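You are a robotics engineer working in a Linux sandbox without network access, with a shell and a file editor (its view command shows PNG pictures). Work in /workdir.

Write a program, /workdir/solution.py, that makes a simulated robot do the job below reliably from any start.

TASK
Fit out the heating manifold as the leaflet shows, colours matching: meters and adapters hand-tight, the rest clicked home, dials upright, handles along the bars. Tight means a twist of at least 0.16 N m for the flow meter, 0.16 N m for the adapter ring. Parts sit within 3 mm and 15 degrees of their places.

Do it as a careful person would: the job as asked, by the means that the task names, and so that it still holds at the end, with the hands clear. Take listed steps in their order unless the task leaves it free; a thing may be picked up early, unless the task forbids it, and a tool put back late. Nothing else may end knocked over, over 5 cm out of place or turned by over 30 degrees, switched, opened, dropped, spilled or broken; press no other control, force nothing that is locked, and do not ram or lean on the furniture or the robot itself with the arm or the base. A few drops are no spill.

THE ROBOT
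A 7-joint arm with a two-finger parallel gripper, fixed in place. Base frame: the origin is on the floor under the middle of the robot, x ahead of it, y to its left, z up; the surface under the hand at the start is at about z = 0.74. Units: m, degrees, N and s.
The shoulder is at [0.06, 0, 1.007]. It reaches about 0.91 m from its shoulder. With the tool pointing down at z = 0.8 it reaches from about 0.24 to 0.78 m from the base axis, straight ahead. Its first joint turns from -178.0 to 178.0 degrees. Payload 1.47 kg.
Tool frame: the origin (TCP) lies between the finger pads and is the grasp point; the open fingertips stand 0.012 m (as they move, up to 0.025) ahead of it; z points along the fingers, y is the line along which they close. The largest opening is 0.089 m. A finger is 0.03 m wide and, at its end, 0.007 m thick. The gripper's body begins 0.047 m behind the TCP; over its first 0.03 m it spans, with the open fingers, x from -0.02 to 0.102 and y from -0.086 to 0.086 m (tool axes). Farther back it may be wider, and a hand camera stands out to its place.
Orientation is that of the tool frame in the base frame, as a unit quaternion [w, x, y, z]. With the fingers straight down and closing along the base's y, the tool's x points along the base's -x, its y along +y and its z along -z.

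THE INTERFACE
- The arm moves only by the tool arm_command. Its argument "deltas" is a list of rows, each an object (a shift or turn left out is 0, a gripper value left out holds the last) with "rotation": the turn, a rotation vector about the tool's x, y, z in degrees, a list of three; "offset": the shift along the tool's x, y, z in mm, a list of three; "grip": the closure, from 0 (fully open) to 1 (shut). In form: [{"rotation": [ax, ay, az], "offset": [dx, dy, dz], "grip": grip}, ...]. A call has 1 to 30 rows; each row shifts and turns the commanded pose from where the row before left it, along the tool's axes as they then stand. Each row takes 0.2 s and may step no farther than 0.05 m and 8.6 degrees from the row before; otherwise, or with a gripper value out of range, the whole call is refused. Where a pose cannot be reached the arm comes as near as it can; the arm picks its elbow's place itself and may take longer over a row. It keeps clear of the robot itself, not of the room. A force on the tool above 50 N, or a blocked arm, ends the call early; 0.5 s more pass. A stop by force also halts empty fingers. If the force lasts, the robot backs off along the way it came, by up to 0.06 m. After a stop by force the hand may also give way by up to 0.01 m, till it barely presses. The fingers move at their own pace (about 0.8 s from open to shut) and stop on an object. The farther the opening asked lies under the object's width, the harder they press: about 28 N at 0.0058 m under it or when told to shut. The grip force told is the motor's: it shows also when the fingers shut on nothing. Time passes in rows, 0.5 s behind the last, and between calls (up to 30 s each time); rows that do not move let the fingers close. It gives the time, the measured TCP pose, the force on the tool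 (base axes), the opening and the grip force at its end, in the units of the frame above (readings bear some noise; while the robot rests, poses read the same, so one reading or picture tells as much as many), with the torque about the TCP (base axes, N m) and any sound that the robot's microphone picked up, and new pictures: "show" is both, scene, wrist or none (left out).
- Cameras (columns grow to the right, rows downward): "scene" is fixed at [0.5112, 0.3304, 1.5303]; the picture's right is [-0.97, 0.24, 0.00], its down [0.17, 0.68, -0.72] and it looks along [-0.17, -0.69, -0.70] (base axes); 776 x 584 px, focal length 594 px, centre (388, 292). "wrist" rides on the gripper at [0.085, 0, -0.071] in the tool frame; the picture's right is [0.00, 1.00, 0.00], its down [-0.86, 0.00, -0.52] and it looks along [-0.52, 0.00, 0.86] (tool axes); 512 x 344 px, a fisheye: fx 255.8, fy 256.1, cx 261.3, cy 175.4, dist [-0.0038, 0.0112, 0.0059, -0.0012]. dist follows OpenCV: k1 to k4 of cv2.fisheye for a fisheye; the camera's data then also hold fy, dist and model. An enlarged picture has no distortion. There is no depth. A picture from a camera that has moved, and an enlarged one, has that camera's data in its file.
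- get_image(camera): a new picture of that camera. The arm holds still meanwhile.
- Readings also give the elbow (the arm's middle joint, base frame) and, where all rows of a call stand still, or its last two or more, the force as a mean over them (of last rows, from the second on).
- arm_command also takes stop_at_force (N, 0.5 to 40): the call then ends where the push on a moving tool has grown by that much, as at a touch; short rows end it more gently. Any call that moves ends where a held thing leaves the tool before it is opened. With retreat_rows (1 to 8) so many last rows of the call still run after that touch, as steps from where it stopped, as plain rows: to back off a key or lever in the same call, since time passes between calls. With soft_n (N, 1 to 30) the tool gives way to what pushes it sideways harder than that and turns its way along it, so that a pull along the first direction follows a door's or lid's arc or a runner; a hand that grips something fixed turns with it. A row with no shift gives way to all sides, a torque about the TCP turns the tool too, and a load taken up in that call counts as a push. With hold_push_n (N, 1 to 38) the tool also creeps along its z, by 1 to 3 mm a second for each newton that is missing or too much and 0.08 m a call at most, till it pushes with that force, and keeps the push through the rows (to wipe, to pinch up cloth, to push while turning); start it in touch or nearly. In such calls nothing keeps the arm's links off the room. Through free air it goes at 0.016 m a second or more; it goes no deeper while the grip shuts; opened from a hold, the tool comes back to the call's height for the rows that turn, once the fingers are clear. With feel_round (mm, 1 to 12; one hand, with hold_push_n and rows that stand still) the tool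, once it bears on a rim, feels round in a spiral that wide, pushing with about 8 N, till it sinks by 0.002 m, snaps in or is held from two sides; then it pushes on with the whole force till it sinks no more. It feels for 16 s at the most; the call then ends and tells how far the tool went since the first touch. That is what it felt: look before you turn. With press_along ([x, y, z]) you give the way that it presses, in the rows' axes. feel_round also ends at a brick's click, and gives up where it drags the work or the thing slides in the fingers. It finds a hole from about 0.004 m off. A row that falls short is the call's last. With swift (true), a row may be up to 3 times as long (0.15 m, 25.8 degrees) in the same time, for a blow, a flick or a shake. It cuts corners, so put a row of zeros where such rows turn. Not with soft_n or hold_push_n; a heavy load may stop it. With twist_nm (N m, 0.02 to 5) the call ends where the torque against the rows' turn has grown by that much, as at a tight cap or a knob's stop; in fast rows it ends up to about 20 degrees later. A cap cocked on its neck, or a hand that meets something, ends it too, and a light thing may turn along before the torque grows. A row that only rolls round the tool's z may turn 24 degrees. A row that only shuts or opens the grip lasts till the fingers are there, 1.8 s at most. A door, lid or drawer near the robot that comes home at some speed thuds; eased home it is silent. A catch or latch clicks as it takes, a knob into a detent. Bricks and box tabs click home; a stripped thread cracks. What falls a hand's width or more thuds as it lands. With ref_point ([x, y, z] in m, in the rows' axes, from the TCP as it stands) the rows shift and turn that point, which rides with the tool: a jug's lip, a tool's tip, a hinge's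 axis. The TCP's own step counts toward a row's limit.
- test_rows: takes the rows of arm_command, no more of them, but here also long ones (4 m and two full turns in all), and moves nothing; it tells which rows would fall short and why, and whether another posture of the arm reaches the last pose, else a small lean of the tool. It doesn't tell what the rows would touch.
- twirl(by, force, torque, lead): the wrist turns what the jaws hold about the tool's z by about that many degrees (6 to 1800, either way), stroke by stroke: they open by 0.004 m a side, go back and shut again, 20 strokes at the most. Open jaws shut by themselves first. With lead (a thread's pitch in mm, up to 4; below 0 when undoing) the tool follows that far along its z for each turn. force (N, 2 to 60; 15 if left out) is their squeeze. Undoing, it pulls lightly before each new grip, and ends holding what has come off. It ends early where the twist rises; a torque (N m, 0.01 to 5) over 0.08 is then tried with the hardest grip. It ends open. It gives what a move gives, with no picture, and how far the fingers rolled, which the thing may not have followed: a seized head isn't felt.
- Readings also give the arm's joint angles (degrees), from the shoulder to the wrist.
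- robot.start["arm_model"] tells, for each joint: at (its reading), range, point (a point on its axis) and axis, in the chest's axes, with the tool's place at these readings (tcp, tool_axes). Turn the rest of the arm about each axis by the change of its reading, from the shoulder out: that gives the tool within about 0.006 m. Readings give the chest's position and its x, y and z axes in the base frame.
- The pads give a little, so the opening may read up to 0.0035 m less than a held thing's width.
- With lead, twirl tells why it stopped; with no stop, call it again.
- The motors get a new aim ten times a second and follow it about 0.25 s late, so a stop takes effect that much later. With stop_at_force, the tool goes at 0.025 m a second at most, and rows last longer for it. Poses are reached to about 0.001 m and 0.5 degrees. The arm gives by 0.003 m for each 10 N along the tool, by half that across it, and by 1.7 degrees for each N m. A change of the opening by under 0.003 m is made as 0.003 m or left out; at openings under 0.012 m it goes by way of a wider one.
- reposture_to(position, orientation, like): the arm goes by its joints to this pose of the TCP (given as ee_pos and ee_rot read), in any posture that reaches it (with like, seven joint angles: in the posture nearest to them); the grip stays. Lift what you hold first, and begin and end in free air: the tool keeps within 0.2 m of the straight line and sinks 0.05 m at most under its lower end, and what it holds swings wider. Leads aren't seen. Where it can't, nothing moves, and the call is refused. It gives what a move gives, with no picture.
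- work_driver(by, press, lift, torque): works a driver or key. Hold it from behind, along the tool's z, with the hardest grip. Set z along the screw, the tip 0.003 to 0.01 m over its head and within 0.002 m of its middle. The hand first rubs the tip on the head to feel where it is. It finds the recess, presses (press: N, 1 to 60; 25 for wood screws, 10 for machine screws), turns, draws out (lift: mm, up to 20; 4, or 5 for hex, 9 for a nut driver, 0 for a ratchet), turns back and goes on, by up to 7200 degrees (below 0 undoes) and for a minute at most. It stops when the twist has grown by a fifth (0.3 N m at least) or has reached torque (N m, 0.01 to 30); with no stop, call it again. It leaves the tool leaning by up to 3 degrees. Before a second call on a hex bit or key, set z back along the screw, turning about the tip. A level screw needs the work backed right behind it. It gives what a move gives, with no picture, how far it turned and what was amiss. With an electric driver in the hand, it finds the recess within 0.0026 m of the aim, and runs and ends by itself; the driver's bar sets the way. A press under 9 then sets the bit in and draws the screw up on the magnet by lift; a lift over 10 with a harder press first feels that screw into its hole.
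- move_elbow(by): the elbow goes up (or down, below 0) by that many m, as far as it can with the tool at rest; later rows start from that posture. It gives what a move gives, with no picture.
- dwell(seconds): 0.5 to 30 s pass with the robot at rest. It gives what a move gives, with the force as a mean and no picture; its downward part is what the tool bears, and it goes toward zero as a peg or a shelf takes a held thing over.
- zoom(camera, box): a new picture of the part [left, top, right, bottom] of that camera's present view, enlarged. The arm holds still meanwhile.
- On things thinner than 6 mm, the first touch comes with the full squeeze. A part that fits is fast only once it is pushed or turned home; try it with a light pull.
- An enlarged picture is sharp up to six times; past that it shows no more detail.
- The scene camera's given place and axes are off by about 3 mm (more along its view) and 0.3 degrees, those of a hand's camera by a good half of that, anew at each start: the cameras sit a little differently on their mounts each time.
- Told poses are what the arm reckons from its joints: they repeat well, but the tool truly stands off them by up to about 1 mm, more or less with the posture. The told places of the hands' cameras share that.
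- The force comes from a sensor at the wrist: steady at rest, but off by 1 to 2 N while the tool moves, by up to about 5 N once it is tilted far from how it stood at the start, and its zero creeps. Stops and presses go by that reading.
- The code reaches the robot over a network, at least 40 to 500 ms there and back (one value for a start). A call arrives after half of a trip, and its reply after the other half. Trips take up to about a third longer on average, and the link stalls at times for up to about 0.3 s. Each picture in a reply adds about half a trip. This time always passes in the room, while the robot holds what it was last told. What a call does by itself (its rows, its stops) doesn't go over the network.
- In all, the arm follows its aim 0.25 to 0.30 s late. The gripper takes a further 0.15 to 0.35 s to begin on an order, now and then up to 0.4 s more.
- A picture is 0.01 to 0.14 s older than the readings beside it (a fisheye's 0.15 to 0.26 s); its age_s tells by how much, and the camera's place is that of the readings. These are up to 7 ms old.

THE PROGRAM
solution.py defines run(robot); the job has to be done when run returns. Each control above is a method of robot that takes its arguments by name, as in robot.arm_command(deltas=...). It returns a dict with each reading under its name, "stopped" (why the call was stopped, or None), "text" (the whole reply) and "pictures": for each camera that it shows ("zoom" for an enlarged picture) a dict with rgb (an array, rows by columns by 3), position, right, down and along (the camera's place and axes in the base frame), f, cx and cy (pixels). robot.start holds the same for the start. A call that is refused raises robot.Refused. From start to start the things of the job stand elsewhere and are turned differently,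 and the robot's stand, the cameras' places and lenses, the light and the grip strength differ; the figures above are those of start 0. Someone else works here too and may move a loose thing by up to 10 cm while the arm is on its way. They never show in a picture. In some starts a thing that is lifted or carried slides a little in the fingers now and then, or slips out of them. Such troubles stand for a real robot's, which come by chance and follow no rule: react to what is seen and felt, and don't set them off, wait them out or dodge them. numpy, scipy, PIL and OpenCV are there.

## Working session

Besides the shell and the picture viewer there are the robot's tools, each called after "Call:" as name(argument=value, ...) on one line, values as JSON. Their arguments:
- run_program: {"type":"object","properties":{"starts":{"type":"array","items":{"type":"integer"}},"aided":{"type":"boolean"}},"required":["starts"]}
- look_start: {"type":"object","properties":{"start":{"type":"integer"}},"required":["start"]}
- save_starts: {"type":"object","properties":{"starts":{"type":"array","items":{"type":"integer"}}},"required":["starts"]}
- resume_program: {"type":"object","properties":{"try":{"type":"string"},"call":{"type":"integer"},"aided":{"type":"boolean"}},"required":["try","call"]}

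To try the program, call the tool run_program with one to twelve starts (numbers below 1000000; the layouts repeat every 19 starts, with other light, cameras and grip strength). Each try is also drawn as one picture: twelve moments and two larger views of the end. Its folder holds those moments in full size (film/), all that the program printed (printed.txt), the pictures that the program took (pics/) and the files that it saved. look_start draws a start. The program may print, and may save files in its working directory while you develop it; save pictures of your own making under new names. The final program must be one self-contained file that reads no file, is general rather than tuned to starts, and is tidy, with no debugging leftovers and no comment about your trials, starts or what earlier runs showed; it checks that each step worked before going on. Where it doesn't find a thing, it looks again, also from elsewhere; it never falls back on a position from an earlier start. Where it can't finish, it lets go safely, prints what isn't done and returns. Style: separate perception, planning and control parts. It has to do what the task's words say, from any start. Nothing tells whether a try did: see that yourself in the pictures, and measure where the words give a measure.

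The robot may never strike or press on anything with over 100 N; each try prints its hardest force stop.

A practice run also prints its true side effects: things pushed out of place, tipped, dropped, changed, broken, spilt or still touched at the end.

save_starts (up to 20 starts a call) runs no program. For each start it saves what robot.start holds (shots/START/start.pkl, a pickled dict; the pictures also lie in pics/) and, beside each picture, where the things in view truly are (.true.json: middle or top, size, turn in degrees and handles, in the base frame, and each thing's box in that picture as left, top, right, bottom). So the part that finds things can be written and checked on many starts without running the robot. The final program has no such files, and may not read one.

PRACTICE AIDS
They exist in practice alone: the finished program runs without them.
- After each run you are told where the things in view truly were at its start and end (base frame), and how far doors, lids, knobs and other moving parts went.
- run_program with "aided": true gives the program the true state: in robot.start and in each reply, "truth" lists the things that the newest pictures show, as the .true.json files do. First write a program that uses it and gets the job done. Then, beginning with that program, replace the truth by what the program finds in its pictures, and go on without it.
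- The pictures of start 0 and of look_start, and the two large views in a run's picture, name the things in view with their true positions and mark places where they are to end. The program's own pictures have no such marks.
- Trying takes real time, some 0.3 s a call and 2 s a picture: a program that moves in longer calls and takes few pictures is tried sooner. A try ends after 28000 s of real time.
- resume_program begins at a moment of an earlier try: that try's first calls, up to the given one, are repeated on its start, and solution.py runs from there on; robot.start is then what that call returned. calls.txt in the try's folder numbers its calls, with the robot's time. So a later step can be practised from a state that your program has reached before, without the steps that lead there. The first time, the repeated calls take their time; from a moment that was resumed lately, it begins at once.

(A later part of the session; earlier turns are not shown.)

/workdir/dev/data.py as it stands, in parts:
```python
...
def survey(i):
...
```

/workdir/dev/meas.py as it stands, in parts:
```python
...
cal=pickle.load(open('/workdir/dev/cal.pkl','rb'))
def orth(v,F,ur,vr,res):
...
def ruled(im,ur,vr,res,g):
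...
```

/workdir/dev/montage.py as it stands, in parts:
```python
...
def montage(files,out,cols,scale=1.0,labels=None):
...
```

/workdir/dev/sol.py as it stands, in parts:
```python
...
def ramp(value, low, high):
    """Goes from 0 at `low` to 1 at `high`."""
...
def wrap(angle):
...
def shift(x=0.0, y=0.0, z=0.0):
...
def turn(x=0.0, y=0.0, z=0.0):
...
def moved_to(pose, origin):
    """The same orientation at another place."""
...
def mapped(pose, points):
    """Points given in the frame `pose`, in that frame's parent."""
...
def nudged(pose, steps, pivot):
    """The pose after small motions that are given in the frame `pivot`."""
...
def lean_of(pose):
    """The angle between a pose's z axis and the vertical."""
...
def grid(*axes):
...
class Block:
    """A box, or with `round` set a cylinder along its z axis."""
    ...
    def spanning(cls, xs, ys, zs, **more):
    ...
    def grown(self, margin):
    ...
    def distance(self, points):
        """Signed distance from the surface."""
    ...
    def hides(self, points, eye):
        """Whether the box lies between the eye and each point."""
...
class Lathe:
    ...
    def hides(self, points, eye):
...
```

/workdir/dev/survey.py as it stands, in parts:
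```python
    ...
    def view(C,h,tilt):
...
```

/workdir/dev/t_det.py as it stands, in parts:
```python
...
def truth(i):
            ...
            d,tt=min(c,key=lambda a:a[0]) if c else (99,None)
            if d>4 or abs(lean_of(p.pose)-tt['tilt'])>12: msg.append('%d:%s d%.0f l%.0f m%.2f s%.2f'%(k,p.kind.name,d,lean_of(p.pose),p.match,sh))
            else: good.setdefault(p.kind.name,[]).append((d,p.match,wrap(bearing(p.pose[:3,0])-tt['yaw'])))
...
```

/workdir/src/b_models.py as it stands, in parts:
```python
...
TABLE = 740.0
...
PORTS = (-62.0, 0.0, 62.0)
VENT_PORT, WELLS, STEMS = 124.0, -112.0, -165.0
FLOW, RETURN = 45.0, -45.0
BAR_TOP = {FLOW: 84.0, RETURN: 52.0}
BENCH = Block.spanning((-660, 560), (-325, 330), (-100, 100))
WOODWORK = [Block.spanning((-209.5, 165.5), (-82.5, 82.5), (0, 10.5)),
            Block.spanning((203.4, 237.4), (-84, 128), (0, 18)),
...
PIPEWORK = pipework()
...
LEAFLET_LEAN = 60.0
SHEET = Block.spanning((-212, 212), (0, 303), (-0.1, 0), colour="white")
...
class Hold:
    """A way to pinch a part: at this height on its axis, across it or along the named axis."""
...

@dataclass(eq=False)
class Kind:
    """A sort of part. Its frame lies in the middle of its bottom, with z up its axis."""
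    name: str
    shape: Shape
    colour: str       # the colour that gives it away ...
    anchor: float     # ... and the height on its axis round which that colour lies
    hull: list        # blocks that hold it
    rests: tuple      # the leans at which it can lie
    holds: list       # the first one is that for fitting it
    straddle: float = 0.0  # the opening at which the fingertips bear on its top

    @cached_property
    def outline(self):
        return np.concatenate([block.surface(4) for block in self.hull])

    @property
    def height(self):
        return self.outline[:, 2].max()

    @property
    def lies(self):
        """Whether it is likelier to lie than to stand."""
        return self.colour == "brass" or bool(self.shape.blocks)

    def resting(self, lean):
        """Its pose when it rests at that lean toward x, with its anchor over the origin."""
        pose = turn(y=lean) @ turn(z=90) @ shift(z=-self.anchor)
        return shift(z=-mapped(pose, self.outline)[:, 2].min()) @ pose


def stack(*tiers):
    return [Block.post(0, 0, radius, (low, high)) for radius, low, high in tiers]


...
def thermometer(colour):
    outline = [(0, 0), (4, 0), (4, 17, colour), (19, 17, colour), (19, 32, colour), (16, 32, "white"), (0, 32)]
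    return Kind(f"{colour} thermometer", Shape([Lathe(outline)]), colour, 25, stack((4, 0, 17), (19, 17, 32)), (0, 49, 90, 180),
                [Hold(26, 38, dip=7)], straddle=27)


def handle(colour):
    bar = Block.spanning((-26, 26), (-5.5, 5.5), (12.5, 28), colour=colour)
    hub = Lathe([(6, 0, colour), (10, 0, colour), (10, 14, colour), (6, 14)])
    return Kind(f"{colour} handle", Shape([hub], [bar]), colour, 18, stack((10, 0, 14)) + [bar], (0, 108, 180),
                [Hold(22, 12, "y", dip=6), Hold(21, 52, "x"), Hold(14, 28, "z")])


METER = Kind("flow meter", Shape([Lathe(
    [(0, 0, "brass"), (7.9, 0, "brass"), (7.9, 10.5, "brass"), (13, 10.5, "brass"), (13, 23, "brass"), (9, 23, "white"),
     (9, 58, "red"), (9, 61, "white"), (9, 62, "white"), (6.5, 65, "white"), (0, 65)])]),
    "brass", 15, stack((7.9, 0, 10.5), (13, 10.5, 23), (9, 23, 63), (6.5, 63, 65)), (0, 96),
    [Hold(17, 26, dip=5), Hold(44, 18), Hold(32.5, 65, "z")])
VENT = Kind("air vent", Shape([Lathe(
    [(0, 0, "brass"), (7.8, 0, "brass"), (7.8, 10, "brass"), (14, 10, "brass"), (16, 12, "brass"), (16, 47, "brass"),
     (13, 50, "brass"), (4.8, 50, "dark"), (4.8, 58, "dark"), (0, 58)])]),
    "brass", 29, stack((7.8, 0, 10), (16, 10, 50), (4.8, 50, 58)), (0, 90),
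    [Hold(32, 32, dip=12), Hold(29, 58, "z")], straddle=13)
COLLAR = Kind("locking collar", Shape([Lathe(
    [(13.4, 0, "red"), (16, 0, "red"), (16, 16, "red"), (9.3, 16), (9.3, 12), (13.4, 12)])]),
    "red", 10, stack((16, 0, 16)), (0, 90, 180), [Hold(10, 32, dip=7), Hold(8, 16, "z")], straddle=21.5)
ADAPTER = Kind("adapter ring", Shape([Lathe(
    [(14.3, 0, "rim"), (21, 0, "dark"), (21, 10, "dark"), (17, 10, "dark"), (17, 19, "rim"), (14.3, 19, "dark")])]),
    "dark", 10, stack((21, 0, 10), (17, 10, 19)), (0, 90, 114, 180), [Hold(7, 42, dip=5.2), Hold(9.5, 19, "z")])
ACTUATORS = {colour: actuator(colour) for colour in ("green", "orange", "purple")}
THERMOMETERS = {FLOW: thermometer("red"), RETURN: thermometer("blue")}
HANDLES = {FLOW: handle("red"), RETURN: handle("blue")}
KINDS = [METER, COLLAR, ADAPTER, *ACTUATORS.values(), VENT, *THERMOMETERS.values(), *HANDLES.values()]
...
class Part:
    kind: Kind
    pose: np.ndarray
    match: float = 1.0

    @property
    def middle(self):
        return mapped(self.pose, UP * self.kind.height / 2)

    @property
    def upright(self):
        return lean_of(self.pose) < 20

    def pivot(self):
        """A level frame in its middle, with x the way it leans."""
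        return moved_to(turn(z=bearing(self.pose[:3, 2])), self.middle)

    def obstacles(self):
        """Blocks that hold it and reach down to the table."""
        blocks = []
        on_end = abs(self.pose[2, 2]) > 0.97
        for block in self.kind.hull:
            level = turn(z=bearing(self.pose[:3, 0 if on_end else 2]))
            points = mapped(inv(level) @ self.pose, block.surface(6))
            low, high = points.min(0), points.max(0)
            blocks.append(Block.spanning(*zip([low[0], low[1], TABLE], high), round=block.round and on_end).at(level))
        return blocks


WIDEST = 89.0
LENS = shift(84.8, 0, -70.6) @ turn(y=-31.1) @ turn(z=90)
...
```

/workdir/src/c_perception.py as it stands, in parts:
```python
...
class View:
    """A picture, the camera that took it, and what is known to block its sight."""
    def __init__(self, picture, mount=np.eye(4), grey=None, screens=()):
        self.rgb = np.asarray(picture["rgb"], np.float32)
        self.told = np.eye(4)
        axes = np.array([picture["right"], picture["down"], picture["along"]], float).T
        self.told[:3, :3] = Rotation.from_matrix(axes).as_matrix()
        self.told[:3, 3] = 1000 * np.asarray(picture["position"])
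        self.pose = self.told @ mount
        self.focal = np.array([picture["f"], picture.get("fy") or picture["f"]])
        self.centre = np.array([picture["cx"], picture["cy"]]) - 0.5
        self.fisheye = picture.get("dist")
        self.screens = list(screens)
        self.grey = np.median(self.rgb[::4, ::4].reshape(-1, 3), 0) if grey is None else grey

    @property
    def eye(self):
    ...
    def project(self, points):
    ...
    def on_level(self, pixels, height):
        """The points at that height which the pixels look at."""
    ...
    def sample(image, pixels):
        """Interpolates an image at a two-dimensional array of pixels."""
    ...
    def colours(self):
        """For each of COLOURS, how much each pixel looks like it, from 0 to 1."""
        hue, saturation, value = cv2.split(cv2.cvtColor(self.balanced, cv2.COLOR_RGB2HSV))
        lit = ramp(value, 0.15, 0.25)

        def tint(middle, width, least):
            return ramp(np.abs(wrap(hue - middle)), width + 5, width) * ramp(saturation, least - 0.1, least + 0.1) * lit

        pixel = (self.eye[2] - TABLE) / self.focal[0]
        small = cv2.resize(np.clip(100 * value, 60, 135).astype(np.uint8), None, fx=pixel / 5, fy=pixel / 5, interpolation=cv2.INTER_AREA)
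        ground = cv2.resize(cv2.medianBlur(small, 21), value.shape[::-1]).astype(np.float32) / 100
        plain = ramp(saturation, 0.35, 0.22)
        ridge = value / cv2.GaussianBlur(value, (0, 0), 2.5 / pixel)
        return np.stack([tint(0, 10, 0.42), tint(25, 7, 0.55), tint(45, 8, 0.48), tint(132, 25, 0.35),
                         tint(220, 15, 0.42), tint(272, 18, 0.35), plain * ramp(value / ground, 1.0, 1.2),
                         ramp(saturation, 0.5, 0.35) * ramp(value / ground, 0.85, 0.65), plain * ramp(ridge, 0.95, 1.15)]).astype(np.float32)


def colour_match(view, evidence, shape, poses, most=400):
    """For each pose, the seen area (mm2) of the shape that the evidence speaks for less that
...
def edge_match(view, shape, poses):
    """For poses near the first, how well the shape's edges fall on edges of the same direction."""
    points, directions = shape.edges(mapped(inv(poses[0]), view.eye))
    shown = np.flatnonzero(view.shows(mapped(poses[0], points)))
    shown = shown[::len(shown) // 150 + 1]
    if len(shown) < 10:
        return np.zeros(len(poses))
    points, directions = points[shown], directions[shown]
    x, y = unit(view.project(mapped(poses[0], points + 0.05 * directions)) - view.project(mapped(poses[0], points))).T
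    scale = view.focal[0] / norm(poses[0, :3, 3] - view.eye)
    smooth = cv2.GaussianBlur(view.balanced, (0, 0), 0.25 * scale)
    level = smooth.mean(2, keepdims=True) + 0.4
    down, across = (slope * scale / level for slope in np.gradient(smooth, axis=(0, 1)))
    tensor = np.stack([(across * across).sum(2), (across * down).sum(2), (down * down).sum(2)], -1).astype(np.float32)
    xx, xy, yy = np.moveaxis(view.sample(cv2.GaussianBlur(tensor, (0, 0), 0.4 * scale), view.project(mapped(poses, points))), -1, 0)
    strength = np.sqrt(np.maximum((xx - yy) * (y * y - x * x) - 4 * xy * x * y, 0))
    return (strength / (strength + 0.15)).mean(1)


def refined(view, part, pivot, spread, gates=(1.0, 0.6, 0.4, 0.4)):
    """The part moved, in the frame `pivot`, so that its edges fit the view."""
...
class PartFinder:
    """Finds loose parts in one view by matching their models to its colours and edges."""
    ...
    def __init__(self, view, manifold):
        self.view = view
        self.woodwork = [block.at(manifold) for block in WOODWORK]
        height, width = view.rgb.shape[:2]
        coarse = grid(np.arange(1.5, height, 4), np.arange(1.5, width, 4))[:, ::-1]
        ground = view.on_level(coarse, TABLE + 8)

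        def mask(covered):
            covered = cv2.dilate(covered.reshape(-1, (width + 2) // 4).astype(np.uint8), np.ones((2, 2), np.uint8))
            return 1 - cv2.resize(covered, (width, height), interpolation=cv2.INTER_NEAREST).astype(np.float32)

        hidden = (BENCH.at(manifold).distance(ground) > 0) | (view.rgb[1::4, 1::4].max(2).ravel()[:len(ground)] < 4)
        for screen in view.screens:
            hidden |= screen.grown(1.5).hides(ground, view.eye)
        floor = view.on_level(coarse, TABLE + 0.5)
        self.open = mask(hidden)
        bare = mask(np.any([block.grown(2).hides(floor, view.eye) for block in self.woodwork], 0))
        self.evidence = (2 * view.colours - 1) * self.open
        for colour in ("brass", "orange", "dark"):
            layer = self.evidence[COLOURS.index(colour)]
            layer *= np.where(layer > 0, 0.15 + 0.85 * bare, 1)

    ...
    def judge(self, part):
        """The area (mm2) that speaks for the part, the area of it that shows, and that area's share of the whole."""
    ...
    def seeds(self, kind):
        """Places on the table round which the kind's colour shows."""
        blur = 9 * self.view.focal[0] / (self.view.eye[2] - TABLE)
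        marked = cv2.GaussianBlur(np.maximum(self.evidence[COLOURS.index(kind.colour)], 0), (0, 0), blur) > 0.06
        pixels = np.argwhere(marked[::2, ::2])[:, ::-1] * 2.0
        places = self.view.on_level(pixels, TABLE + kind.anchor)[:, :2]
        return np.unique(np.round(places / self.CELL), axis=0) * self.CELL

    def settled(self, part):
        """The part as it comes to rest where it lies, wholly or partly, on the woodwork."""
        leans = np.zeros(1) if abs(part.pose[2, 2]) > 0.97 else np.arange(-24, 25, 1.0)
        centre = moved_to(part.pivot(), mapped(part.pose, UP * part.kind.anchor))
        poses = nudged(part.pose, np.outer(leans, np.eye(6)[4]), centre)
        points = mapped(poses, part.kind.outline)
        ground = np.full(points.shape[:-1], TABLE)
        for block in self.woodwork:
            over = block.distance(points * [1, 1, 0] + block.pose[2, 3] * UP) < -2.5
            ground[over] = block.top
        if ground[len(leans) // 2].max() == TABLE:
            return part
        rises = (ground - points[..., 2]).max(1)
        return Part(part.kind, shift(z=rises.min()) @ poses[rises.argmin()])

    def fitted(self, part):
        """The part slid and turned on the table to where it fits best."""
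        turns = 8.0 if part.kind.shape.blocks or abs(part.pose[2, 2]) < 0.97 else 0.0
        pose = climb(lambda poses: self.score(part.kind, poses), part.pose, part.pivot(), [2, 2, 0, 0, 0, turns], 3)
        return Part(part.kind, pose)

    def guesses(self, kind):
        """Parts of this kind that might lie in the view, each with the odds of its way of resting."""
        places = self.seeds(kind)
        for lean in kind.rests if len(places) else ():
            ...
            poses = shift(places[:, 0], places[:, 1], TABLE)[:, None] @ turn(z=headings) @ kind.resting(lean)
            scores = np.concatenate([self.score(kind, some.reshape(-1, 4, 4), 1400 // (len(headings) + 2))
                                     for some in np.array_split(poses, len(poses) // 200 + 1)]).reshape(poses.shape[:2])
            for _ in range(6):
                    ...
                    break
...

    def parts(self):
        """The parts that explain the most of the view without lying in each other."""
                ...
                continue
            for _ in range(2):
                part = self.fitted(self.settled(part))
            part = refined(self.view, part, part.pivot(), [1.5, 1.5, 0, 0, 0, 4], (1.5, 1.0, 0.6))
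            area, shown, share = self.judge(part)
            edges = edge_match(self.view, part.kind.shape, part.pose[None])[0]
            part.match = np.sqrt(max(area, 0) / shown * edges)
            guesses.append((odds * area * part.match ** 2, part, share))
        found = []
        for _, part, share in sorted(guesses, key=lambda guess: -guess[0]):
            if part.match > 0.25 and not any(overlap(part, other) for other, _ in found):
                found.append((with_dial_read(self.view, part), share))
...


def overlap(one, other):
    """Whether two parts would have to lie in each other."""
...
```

View /workdir/view/m.png

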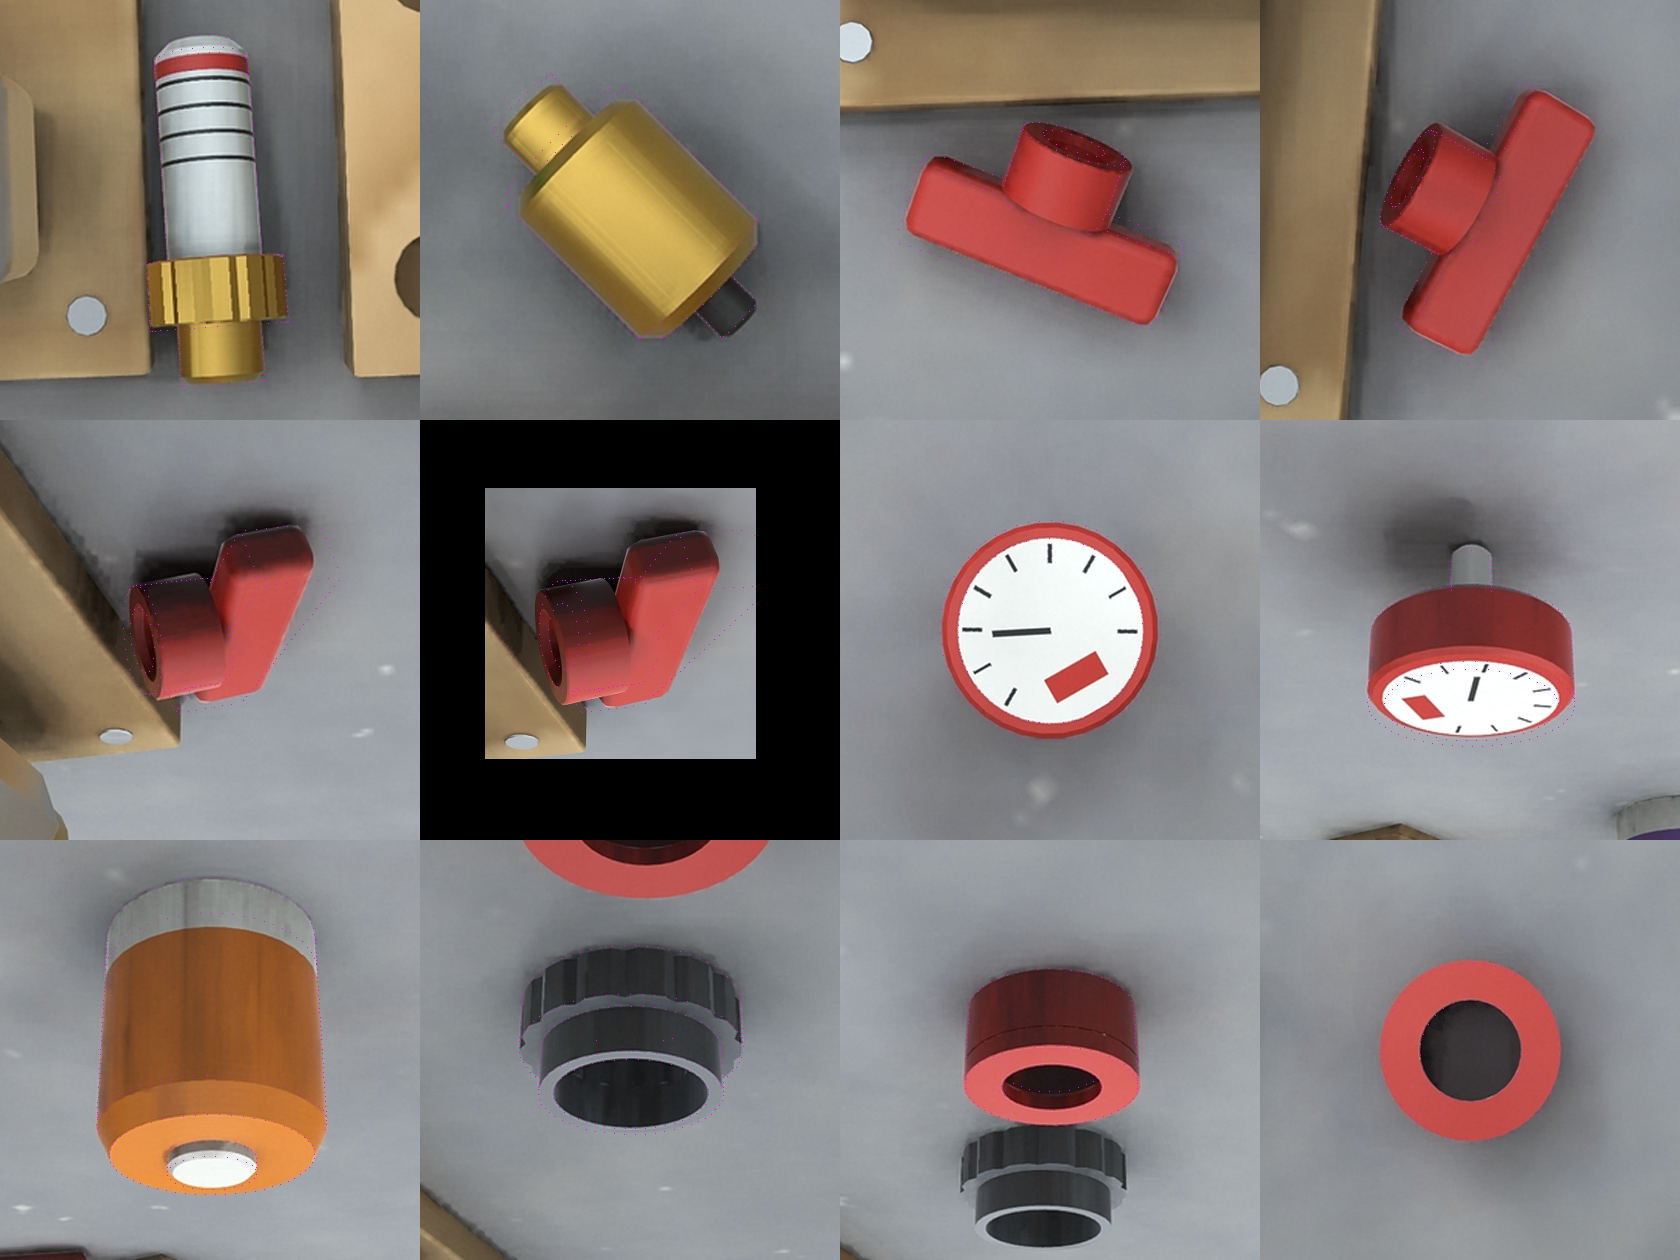

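```bash
cd /workdir; python3 - <<'E'
s=open('src/b_models.py').read()
s=s.replace('''(19, 17, colour), (19, 32, colour), (16, 32, "white"), (0, 32)]''','''(19, 17, colour), (19, 30.6, colour), (17.8, 32, colour),
               (16.3, 32, "white"), (0, 32)]''')
s=s.replace('''Block.spanning((-26, 26), (-5.5, 5.5), (12.5, 28), colour=colour)''','''Block.spanning((-25.7, 25.7), (-4.7, 4.7), (13.2, 27.7), colour=colour)''')
s=s.replace('Hold(22, 12, "y", dip=6)','Hold(22, 10, "y", dip=6)')
s=s.replace('''[(0, 0, "brass"), (7.8, 0, "brass"), (7.8, 10, "brass"), (14, 10''','''[(0, 0, "brass"), (6.8, 0, "brass"), (7.8, 1, "brass"), (7.8, 10, "brass"), (14, 10''')
open('src/b_models.py','w').write(s)
s=open('src/c_perception.py').read()
s=s.replace('''        bare = mask(np.any([block.grown(2).hides(floor, view.eye) for block in self.woodwork], 0))
''','''        bare = mask(np.any([block.hides(floor, view.eye) for block in self.woodwork], 0))
''')
s=s.replace('0.15 + 0.85 * bare','0.3 + 0.7 * bare')
old=s[s.index("            scores = np.concatenate([self.score(kind, some"):s.index("    def parts(self):")]
new='''            scores = np.concatenate([self.score(kind, some.reshape(-1, 4, 4), 2600 // (len(headings) + 2))
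                                     for some in np.array_split(poses, len(poses) // 100 + 1)]).reshape(poses.shape[:2])
            for _ in range(12):
                place, heading = np.unravel_index(scores.argmax(), scores.shape)
                if scores[place, heading] < 30:
                    break
                scores[np.ix_(norm(places - places[place], axis=1) < 24, np.abs(wrap(headings - headings[heading])) < 100)] = 0
                yield self.fitted(Part(kind, poses[place, heading])), 1.0 if lean in kind.rests[:2 if kind.lies else 1] else 0.75

'''
s=s.replace(old,new)
s=s.replace('''            for _ in range(2):
                part = self.fitted(self.settled(part))
            part = refined(self.view, part, part.pivot(), [1.5, 1.5, 0, 0, 0, 4], (1.5, 1.0, 0.6))
''','''            part = self.sharpened(self.settled(self.fitted(self.settled(part))))
''')
s=s.replace('''    def guesses(self, kind):''','''    def sharpened(self, part):
        """The part slid and turned to where its edges fit as well."""
        def score(poses):
            area, whole = colour_match(self.view, self.evidence, part.kind.shape, poses)
            return edge_match(self.view, part.kind.shape, poses) + 0.5 * area / whole

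        turns = np.arange(-12, 13, 3) if part.kind.shape.blocks or abs(part.pose[2, 2]) < 0.97 else [0]
        steps = np.concatenate([np.zeros((1, 6)), grid(np.arange(-3, 4), np.arange(-3, 4), [0], [0], [0], turns)])
        poses = nudged(part.pose, steps, part.pivot())
        return refined(self.view, Part(part.kind, poses[score(poses).argmax()]), part.pivot(), [1, 1, 0, 0, 0, 3], (0.8, 0.6, 0.5))

    def guesses(self, kind):''')
old=s[s.index("    scale = view.focal[0] / norm(poses[0, :3, 3] - view.eye)"):s.index("    strength = np.sqrt(")]
new='''    scale = view.focal[0] / norm(poses[0, :3, 3] - view.eye)
    xx, xy, yy = np.moveaxis(view.sample(view.slopes(scale), view.project(mapped(poses, points))), -1, 0)
'''
s=s.replace(old,new)
s=s.replace('''    @cached_property
    def colours(self):''','''    def slopes(self, scale):
        """The products xx, xy and yy of the picture's slopes per mm, for things of `scale` pixels a mm."""
        scale = 1.25 ** np.round(np.log(scale) / np.log(1.25))
        if scale not in self.known_slopes:
            smooth = cv2.GaussianBlur(self.balanced, (0, 0), 0.25 * scale)
            y, x = (slope * scale / (smooth.mean(2, keepdims=True) + 0.4) for slope in np.gradient(smooth, axis=(0, 1)))
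            products = np.stack([(x * x).sum(2), (x * y).sum(2), (y * y).sum(2)], -1).astype(np.float32)
            self.known_slopes[scale] = cv2.GaussianBlur(products, (0, 0), 0.4 * scale)
        return self.known_slopes[scale]

    @cached_property
    def colours(self):''')
s=s.replace('''        self.screens = list(screens)
''','''        self.screens = list(screens)
        self.known_slopes = {}
''')
open('src/c_perception.py','w').write(s)
E
python3 dev/t_det.py 0 1 2 3 4 5 6 7 8 9 > /tmp/a.txt & sleep 1; python3 dev/t_det.py 10 11 12 13 14 15 16 17 18 > /tmp/b.txt; wait; cat /tmp/a.txt /tmp/b.txt
```

```text
0 17s 3:blue handle d99 l108 m0.53 s0.73; 5:adapter ring d402 l114 m0.40 s1.00; 5:green actuator d16 l180 m0.33 s1.00; 5:locking collar d26 l90 m0.25 s0.64; 5:MISS green actuator @[ 57 148]
1 12s 3:MISS blue thermometer @[256 210]
2 14s 
3 17s 3:red handle d4 l108 m0.64 s0.87; 3:blue handle d99 l108 m0.45 s0.72; 3:adapter ring d395 l110 m0.33 s1.00; 3:adapter ring d321 l81 m0.25 s0.80; 5:blue handle d99 l108 m0.60 s1.00; 7:locking collar d22 l90 m0.25 s0.61
4 15s 3:blue handle d99 l108 m0.66 s1.00
5 13s 3:red handle d6 l148 m0.54 s1.00; 5:blue handle d99 l108 m0.51 s1.00
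6 13s 5:blue handle d99 l108 m0.56 s0.84; 5:adapter ring d431 l114 m0.39 s1.00; 5:MISS green actuator @[114 157]
7 11s 
8 13s 3:adapter ring d334 l86 m0.39 s0.72; 5:adapter ring d327 l90 m0.44 s1.00; 5:purple actuator d12 l180 m0.37 s1.00
9 15s 
red thermometer 12 err 1.3 match [0.52 0.53 0.6 ] [ 2.  4. -2.  0. -0. -0. -0.  3.]
air vent 10 err 1.8 match [0.39 0.42 0.49] 
purple actuator 8 err 1.5 match [0.4  0.4  0.44] 
blue thermometer 7 err 1.6 match [0.55 0.55 0.57] [ 2.  0.  2. -1. -2. -1.  2.]
green actuator 9 err 1.3 match [0.31 0.41 0.49] 
adapter ring 30 err 1.6 match [0.55 0.57 0.6 ] 
locking collar 33 err 1.5 match [0.57 0.65 0.7 ] 
red handle 11 err 1.6 match [0.44 0.53 0.61] 
flow meter 32 err 1.5 match [0.38 0.43 0.5 ] 
blue handle 3 err 1.3 match [0.52 0.54 0.61] 
orange actuator 6 err 1.0 match [0.52 0.52 0.55] 
10 15s 3:blue handle d99 l108 m0.69 s1.00
11 13s 5:adapter ring d423 l114 m0.32 s1.00; 5:MISS purple actuator @[165 149]
12 13s 5:MISS blue thermometer @[246 206]; 7:locking collar d12 l0 m0.62 s0.74
13 14s 3:blue handle d99 l108 m0.57 s1.00
14 13s 3:blue handle d99 l108 m0.50 s0.93; 5:blue handle d99 l108 m0.54 s1.00
15 15s 3:blue handle d99 l108 m0.57 s1.00; 3:MISS blue thermometer @[225 238]
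16 14s 3:locking collar d313 l90 m0.56 s0.81; 5:adapter ring d383 l83 m0.43 s1.00; 5:adapter ring d557 l90 m0.37 s1.00; 5:green actuator d13 l180 m0.32 s1.00
17 11s 
18 13s 3:blue handle d99 l108 m0.62 s1.00
red thermometer 8 err 0.9 match [0.55 0.57 0.59] [ 1. -0.  0.  1. -2.  2. -1.  2.]
orange actuator 12 err 1.6 match [0.4  0.4  0.49] 
blue thermometer 9 err 1.6 match [0.51 0.52 0.54] [ 1. -2.  1.  0.  3.  1.  2. -1.]
purple actuator 8 err 1.4 match [0.36 0.4  0.48] 
adapter ring 26 err 1.4 match [0.49 0.56 0.59] 
red handle 9 err 1.5 match [0.53 0.54 0.6 ] 
locking collar 29 err 1.5 match [0.57 0.63 0.68] 
air vent 9 err 1.4 match [0.41 0.41 0.44] 
flow meter 29 err 1.4 match [0.43 0.44 0.5 ] 
green actuator 9 err 1.8 match [0.37 0.38 0.41] 
blue handle 2 err 1.9 match [0.57 0.57 0.57] 
```

```bash
cd /workdir; python3 - <<'E'
s=open('src/c_perception.py').read()
s=s.replace('tint(132, 25, 0.35)','tint(135, 28, 0.24)').replace('tint(272, 18, 0.35)','tint(270, 20, 0.28)').replace('lit = ramp(value, 0.15, 0.25)','lit = ramp(value, 0.1, 0.2)')
old=s[s.index("        blur = 9 * self.view.focal[0]"):s.index("        places = self.view.on_level(pixels, TABLE + kind.anchor)")]
new='''        scale = self.view.focal[0] / (self.view.eye[2] - TABLE) / 4
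        evidence = cv2.resize(np.maximum(self.evidence[COLOURS.index(kind.colour)], 0), None, fx=0.25, fy=0.25, interpolation=cv2.INTER_AREA)
        marked = (cv2.GaussianBlur(evidence, (0, 0), 5 * scale) > 0.06).astype(np.uint8)
        marked = cv2.morphologyEx(marked, cv2.MORPH_CLOSE, cv2.getStructuringElement(cv2.MORPH_ELLIPSE, (int(17 * scale) * 2 + 1,) * 2))
        pixels = np.argwhere(marked.repeat(2, 0).repeat(2, 1))[:, ::-1] * 2.0
'''
s=s.replace(old,new)
s=s.replace('''            part.match = np.sqrt(max(area, 0) / shown * edges)
            guesses.append((odds * area * part.match ** 2, part, share))''','''            part.match = odds * np.sqrt(max(area, 0) / shown * edges)
            guesses.append((area * part.match ** 2, part, share))''')
s=s.replace('else 0.75','else 0.8').replace('part.match > 0.25 and','part.match > 0.28 and')
open('src/c_perception.py','w').write(s)
s=open('dev/t_det.py').read()
s=s.replace("if d>4 or","if d==99 and n[0]=='b': continue\n            if d>4.5 or")
open('dev/t_det.py','w').write(s)
E
python3 dev/t_det.py 0 1 3 5 6 8 > /tmp/a.txt & sleep 1; python3 dev/t_det.py 11 12 15 16 > /tmp/b.txt; wait; cat /tmp/a.txt; head -4 /tmp/b.txt
```

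```text
0 16s 
1 11s 
3 16s 
5 12s 3:red handle d6 l148 m0.54 s1.00
6 13s 
8 12s 3:adapter ring d334 l86 m0.32 s0.72; 5:adapter ring d327 l90 m0.35 s1.00
green actuator 7 err 1.3 match [0.51 0.53 0.56] 
purple actuator 5 err 1.1 match [0.48 0.49 0.58] 
red thermometer 8 err 1.3 match [0.52 0.52 0.59] [ 2.  4. -2. -0. -0.  3.  0.  3.]
air vent 6 err 1.9 match [0.39 0.41 0.48] 
blue thermometer 4 err 1.4 match [0.55 0.55 0.56] [ 2. -3.  2. -2.]
adapter ring 17 err 1.4 match [0.55 0.56 0.6 ] 
locking collar 19 err 1.2 match [0.57 0.67 0.7 ] 
red handle 5 err 2.0 match [0.44 0.5  0.61] 
flow meter 17 err 1.2 match [0.44 0.45 0.49] 
blue handle 1 err 1.5 match [0.61 0.61 0.61] 
orange actuator 4 err 0.7 match [0.54 0.55 0.55] 
11 13s 
12 13s 5:MISS blue thermometer @[246 206]; 7:locking collar d12 l0 m0.62 s0.74
15 14s 
16 13s 3:locking collar d313 l90 m0.44 s0.81; 5:adapter ring d383 l83 m0.34 s1.00
```

```bash
cd /workdir; python3 dev/t_det.py 12 5 | head -2; python3 - <<'E'
import sys; sys.path.insert(0,'/workdir/dev')
from t_det import *
for i in range(19):
    for t in truth(i):
        n=t['name']; exp={'flow meter':96,'air vent':90}.get(n,108 if 'handle' in n else 0)
        if abs(t['tilt']-exp)>3: print(i,n,t['tilt'],mapped(inv(cal[i][0]),np.array(t['centre'])*1000))
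E
```

```text
12 12s 5:MISS blue thermometer @[246 206]; 7:locking collar d12 l0 m0.62 s0.74
5 11s 3:red handle d6 l148 m0.54 s1.00
0 flow meter 79 [-22.68 102.54  17.58]
8 air vent 96 [114.71 105.13  17.74]
17 flow meter 80 [ 144.23 -105.78   16.75]
```

View /workdir/view/m.png

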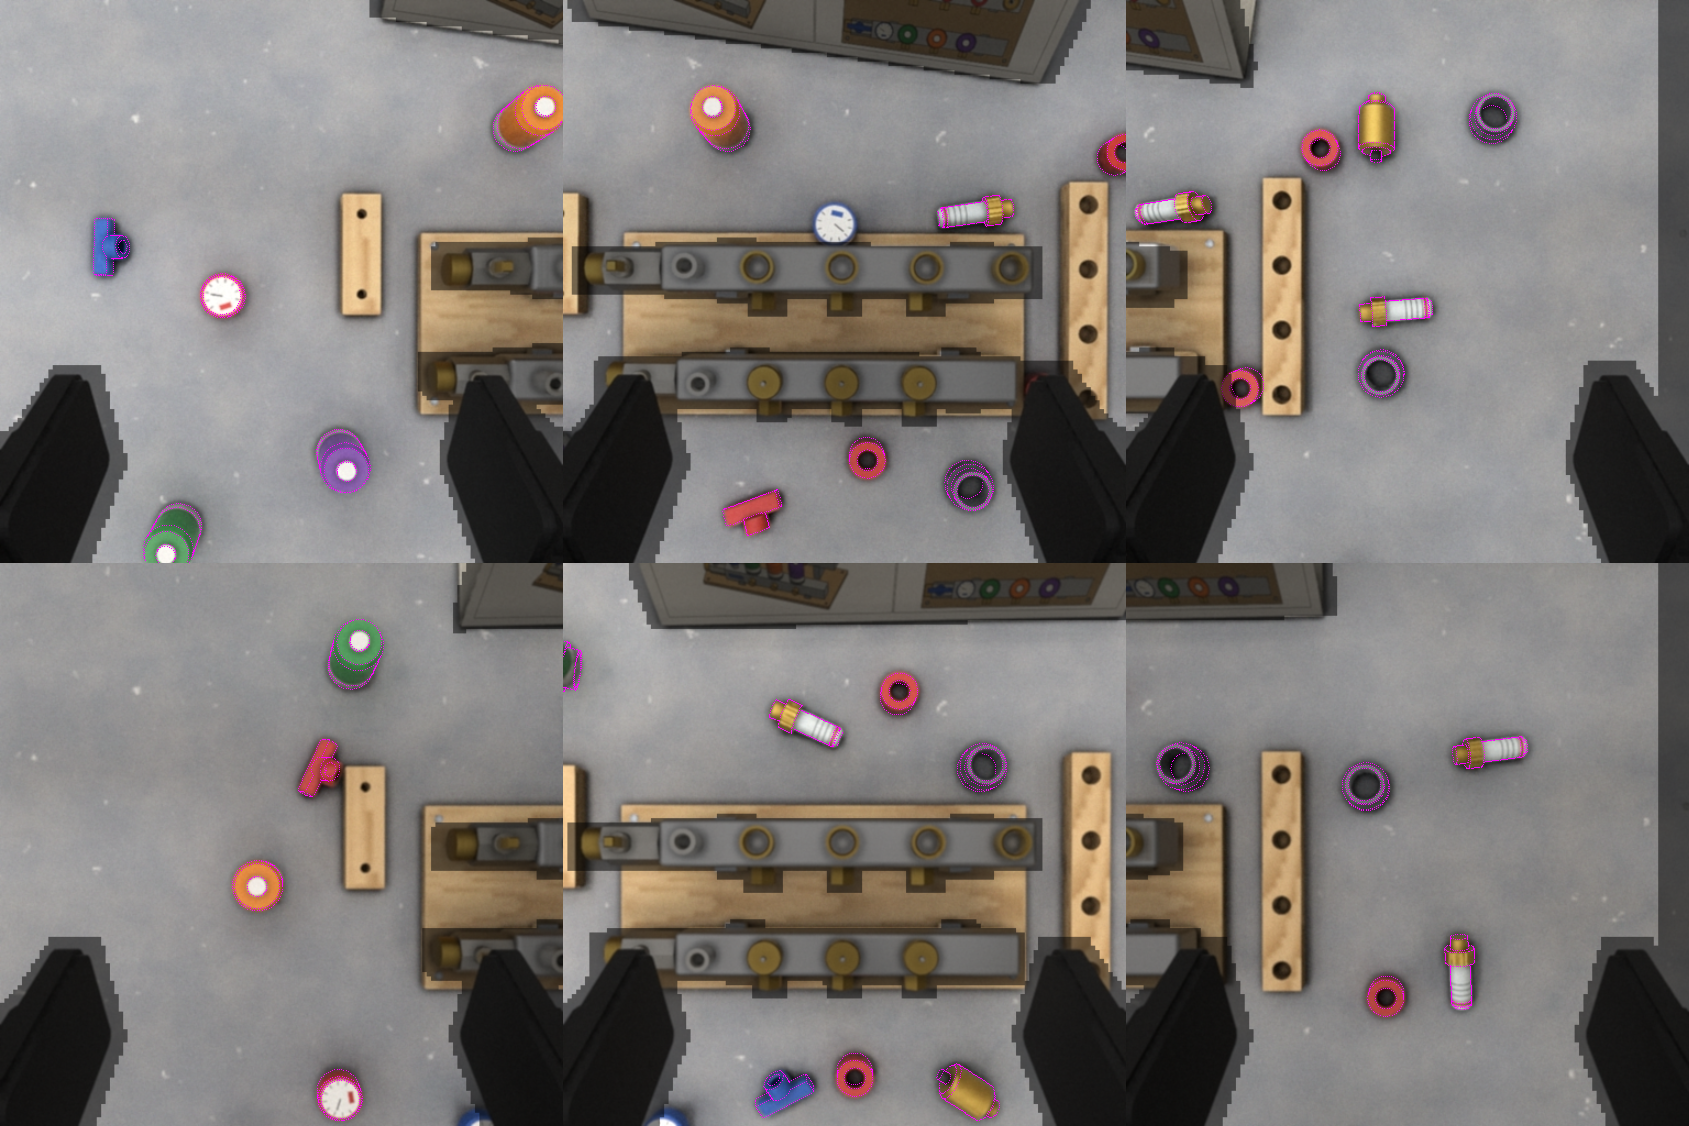

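```bash
cd /workdir; python3 - <<'E'
s=open('src/c_perception.py').read()
old=s[s.index("        marked = (cv2.GaussianBlur(evidence, (0, 0), 5 * scale)"):s.index("        pixels = np.argwhere(marked.repeat")]
s=s.replace(old,'''        marked = cv2.GaussianBlur(evidence, (0, 0), 10 * scale) > (0.02 if kind in THERMOMETERS.values() else 0.08)
''')
old=s[s.index("    def settled(self, part):"):s.index("    def fitted(self, part):")]
new='''    def ground(self, points, inset):
        """The height of the table, or of the woodwork less a border, under each point."""
        heights = np.full(points.shape[:-1], TABLE)
        for block in self.woodwork:
            heights[block.distance(points * [1, 1, 0] + block.pose[2, 3] * UP) < -inset] = block.top
        return heights

    def sunken(self, part, inset):
        points = mapped(part.pose, part.kind.outline)
        return (self.ground(points, inset) - points[:, 2]).max() > 1.5

    def settled(self, part):
        """The part as it comes to rest where it lies, wholly or partly, on the woodwork."""
        leans = np.zeros(1) if abs(part.pose[2, 2]) > 0.97 else np.arange(-24, 25, 1.0)
        centre = moved_to(part.pivot(), mapped(part.pose, UP * part.kind.anchor))
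        poses = nudged(part.pose, np.outer(leans, np.eye(6)[4]), centre)
        points = mapped(poses, part.kind.outline)
        rises = (self.ground(points, 1) - points[..., 2]).max(1)
        return Part(part.kind, shift(z=rises.min()) @ poses[rises.argmin()])

'''
s=s.replace(old,new)
old=s[s.index("            part = self.sharpened(self.settled("):s.index("        found = []\n")]
new='''            flat = self.sharpened(part)
            ways = [] if self.sunken(flat, 4) else [(flat, odds)]
            if self.sunken(flat, 1.5):
                ways.append((self.sharpened(self.settled(self.fitted(self.settled(part)))), 0.9 * odds))
            for part, odds in ways:
                area, shown, share = self.judge(part)
                part.match = odds * np.sqrt(max(area, 0) / shown * edge_match(self.view, part.kind.shape, part.pose[None])[0])
                guesses.append((area * part.match ** 2, part, share))
'''
s=s.replace(old,new)
s+='''class Bench:
    """All that is known of the workplace."""

    def __init__(self, manifold):
        self.manifold = manifold
        self.leaflet = manifold @ shift(y=200) @ turn(x=LEAFLET_LEAN)
        self.loose, self.fitted = [], []

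    def pipework(self):
        return [block.at(self.manifold) for block in PIPEWORK]

    def screens(self):
        """What hides things from a camera, loose parts aside."""
        fitted = [block.at(part.pose) for part in self.fitted for block in part.kind.hull]
        return self.pipework() + fitted + [SHEET.at(self.leaflet).grown(6)]

    def fixtures(self):
        """Blocks that hold all but the parts."""
        stand, rise, run = self.leaflet @ turn(x=-LEAFLET_LEAN), np.sin(np.radians(LEAFLET_LEAN)), np.cos(np.radians(LEAFLET_LEAN))
        leaflet = [Block.spanning((-215, 215), (up * run - 3, 200), (0, (up + 8) * rise + 2)).at(stand) for up in range(0, 303, 8)]
        return self.pipework() + [block.at(self.manifold) for block in WOODWORK + [BACK_OF_BENCH]] + leaflet

    def of_kind(self, kind):
        return [part for part in self.loose if part.kind is kind]

    def take_in(self, view):
        """Brings the list of loose parts up to date with a view, and returns those plainly seen in it."""
        finder = PartFinder(view, self.manifold)
        found = finder.parts()
        plain = [part for part, share in found if share > 0.6]

        def gone(part):
            if any(overlap(part, new) and (share > 0.85 or new.match > part.match or new.kind is part.kind and share > 0.6)
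                   for new, share in found):
                return True
            area, shown, share = finder.judge(part)
            hidden = any(block.hides(part.middle, view.eye) for other in plain for block in other.obstacles())
            return share > 0.6 and area < 0.1 * shown and not hidden

        kept = [part for part in self.loose if not gone(part)]
        plain = [part for part in plain if not any(overlap(part, other) for other in kept)]
        for part in kept:
            part.age += 1
        self.loose = []
        for kind in KINDS:
            count = kind.count - sum(part.kind is kind for part in self.fitted)
            rivals = sorted((part for part in plain + kept if part.kind is kind), key=lambda part: 0.04 * min(part.age, 2) - part.match)
            self.loose += rivals[:count] + [part for part in rivals[count:] if part.match > 0.4 and part.age < 8]
        return [part for part in plain if part in self.loose]


'''
open('src/c_perception.py','w').write(s)

s=open('src/b_models.py').read()
s=s.replace('''WOODWORK = [''','''BACK_OF_BENCH = Block.spanning((-800, 800), (300, 600), (0, 80))
WOODWORK = [''')
s=s.replace('''    straddle: float = 0.0  # the opening at which the fingertips bear on its top
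''','''    count: int = 1
    straddle: float = 0.0  # the opening at which the fingertips bear on its top
    facings: tuple = ()    # the turns about its axis at which it may be fitted, if not any
    wobble: float = 4.0    # the lean from which it still drops upright
''')
s=s.replace('''[Hold(26, 38, dip=7)], straddle=27)''','''[Hold(26, 38, dip=7)], straddle=27, facings=(0,))''')
s=s.replace('''Hold(14, 28, "z")])''','''Hold(14, 28, "z")], facings=(0, 180), wobble=12)''')
s=s.replace('''Hold(32.5, 65, "z")])''','''Hold(32.5, 65, "z")], count=3)''')
s=s.replace('''Hold(8, 16, "z")], straddle=21.5)''','''Hold(8, 16, "z")], count=3, straddle=21.5, wobble=15)''')
s=s.replace('''Hold(9.5, 19, "z")])''','''Hold(9.5, 19, "z")],
    count=3, wobble=15)''')
s=s.replace('''    match: float = 1.0
''','''    match: float = 1.0
    age: int = 0   # the number of looks since it was seen
''')
s=s.replace('''WIDEST = 89.0''','''@dataclass(eq=False)
class Seat:
    """A place on the manifold and the kind of part that belongs there."""
    kind: Kind
    x: float
    y: float
    home: float     # the height of the part's bottom when it is home,
    rest: float     # ... when it rests there unfastened
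    mouth: float    # ... and when it first meets the seat
    on: "Seat" = None
    screwed: bool = False
    done: bool = False

    def __str__(self):
        return f"{self.kind.name} on the {'flow' if self.y == FLOW else 'return'} bar at {self.x:.0f} mm"

    def pose(self, manifold, height=None):
        return manifold @ shift(self.x, self.y, self.home if height is None else height)


def seats_in_order(actuator_colours):
    """The leaflet's steps."""
    meters = [Seat(METER, x, FLOW, 85.3, 90.7, 95.3, screwed=True) for x in PORTS]
    collars = [Seat(COLLAR, seat.x, FLOW, 96, 97, 150, on=seat) for seat in meters]
    adapters = [Seat(ADAPTER, x, RETURN, 52.3, 56.5, 63.3, screwed=True) for x in PORTS]
    actuators = [Seat(ACTUATORS[colour], seat.x, RETURN, 62, 63, 71.5, on=seat) for colour, seat in zip(actuator_colours, adapters)]
    vent = Seat(VENT, VENT_PORT, FLOW, 85.3, 87, 95.3)
    thermometers = [Seat(THERMOMETERS[y], WELLS, y, top + 2, top + 3, top + 17.4) for y, top in BAR_TOP.items()]
    handles = [Seat(HANDLES[y], STEMS, y, top + 5, top + 6, top + 17) for y, top in BAR_TOP.items()]
    return meters + collars + adapters + actuators + [vent] + thermometers + handles


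THREAD_LEAD = 1.5
WIDEST = 89.0''')
open('src/b_models.py','w').write(s)
E
python3 dev/t_det.py 12 5 0 17 | head -4; python3 - <<'E'
import sys; sys.path.insert(0,'/workdir/dev')
from t_det import *
out=[]
for i in (0,3,7,12):
    P=survey(i)['pics']; M,m,g=cal[i]
    for k,z in ((0,0),(6,0)):
        v=View(P[k],m if k else np.eye(4),g); out.append(ruled(orth(v,M@shift(z=z),(150,650),(200,560),1.2),(150,650),(200,560),1.2,50))
montage(out,'view/m.png',4)
E
```

```text
12 11s 5:MISS blue thermometer @[246 206]
5 10s 3:red handle d7 l156 m0.48 s1.00
0 13s 
17 8s 
```

View /workdir/view/m.png

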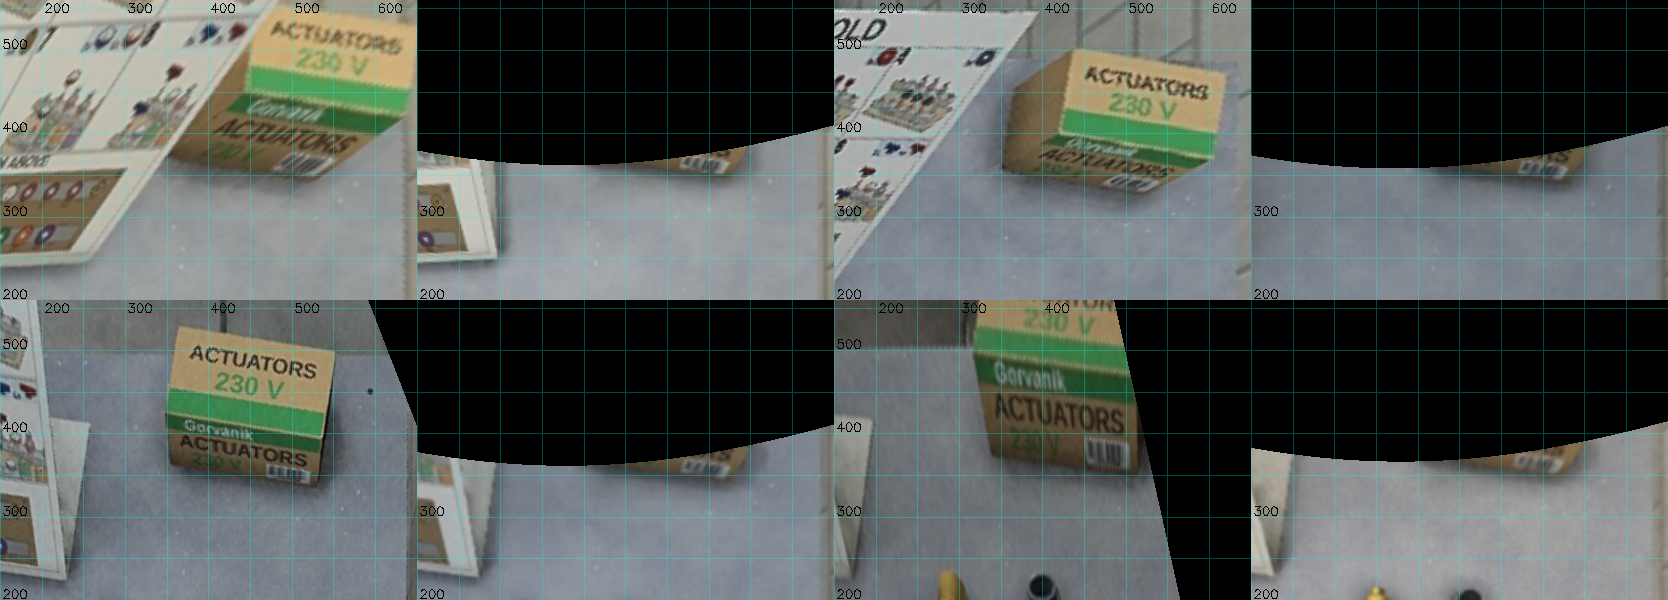

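```bash
cd /workdir; sed -i 's/BACK_OF_BENCH = Block.spanning((-800, 800), (300, 600), (0, 80))/BACK_OF_BENCH = Block.spanning((-800, 800), (315, 600), (0, 100))/' src/b_models.py; python3 - <<'E'
import sys; sys.path.insert(0,'/workdir/dev')
from t_det import *
for i,k,kind in ((12,5,THERMOMETERS[RETURN]),(5,3,HANDLES[FLOW])):
    P=survey(i)['pics']; M,m,g=cal[i]
    v=View(P[k],m,g,screens(P[k],M,m,None)); F=PartFinder(v,M)
    print([ (t['centre'],t['yaw']) for t in truth(i) if t['name'].replace(' valve','')==kind.name])
    for p,o in F.guesses(kind):
        q=F.sharpened(p); a,s,sh=F.judge(q)
        if a/s>0.1: print(p.middle,lean_of(p.pose).round(),np.round(F.judge(p),2),q.middle,np.round((a,s,sh),2),edge_match(v,kind.shape,q.pose[None]),F.sunken(q,4),F.sunken(q,1.5))
E
```

```text
[([0.68, 0.077, 0.756], 77.0)]
[696.2   79.89 753.68] 49.0 [ 108.87 1166.19    1.  ] [692.87  77.92 753.68] [ 128.4  1163.53    1.  ] [0.42] True True
[([0.708, 0.361, 0.749], 155.0)]
[704.5  368.   753.85] 0.0 [543.53 629.74   1.  ] [704.79 367.35 753.85] [558.7  630.39   1.  ] [0.21] False False
[707.   366.   753.85] 0.0 [569.02 648.13   1.  ] [705.26 366.88 753.85] [571.35 643.12   1.  ] [0.22] False False
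[704.5  368.   753.85] 0.0 [543.53 629.74   1.  ] [704.79 367.35 753.85] [558.7  630.39   1.  ] [0.21] False False
[706.82 361.01 749.37] 108.0 [ 975.98 1089.8     1.  ] [706.71 360.68 749.37] [ 984.75 1088.85    1.  ] [0.42] True True
[709.81 363.37 749.37] 108.0 [ 541.46 1099.96    1.  ] [711.89 365.36 749.37] [ 531.41 1097.27    1.  ] [0.21] False False
[708.45 365.   749.37] 108.0 [ 601.55 1067.3     1.  ] [708.46 365.13 749.37] [ 599.81 1067.06    1.  ] [0.24] False True
[708.99 364.95 753.85] 180.0 [569.53 627.15   1.  ] [707.55 364.94 753.85] [578.35 621.03   1.  ] [0.22] False False
[709.21 367.12 753.85] 180.0 [542.23 629.13   1.  ] [708.04 365.25 753.85] [555.48 623.72   1.  ] [0.19] False False
[703.55 360.84 753.85] 180.0 [434.61 653.34   1.  ] [703.17 360.67 753.85] [433.05 652.56   1.  ] [0.25] False True
[701.68 365.41 753.85] 180.0 [430.58 661.39   1.  ] [701.43 361.76 753.85] [391.44 637.46   1.  ] [0.24] False False
```

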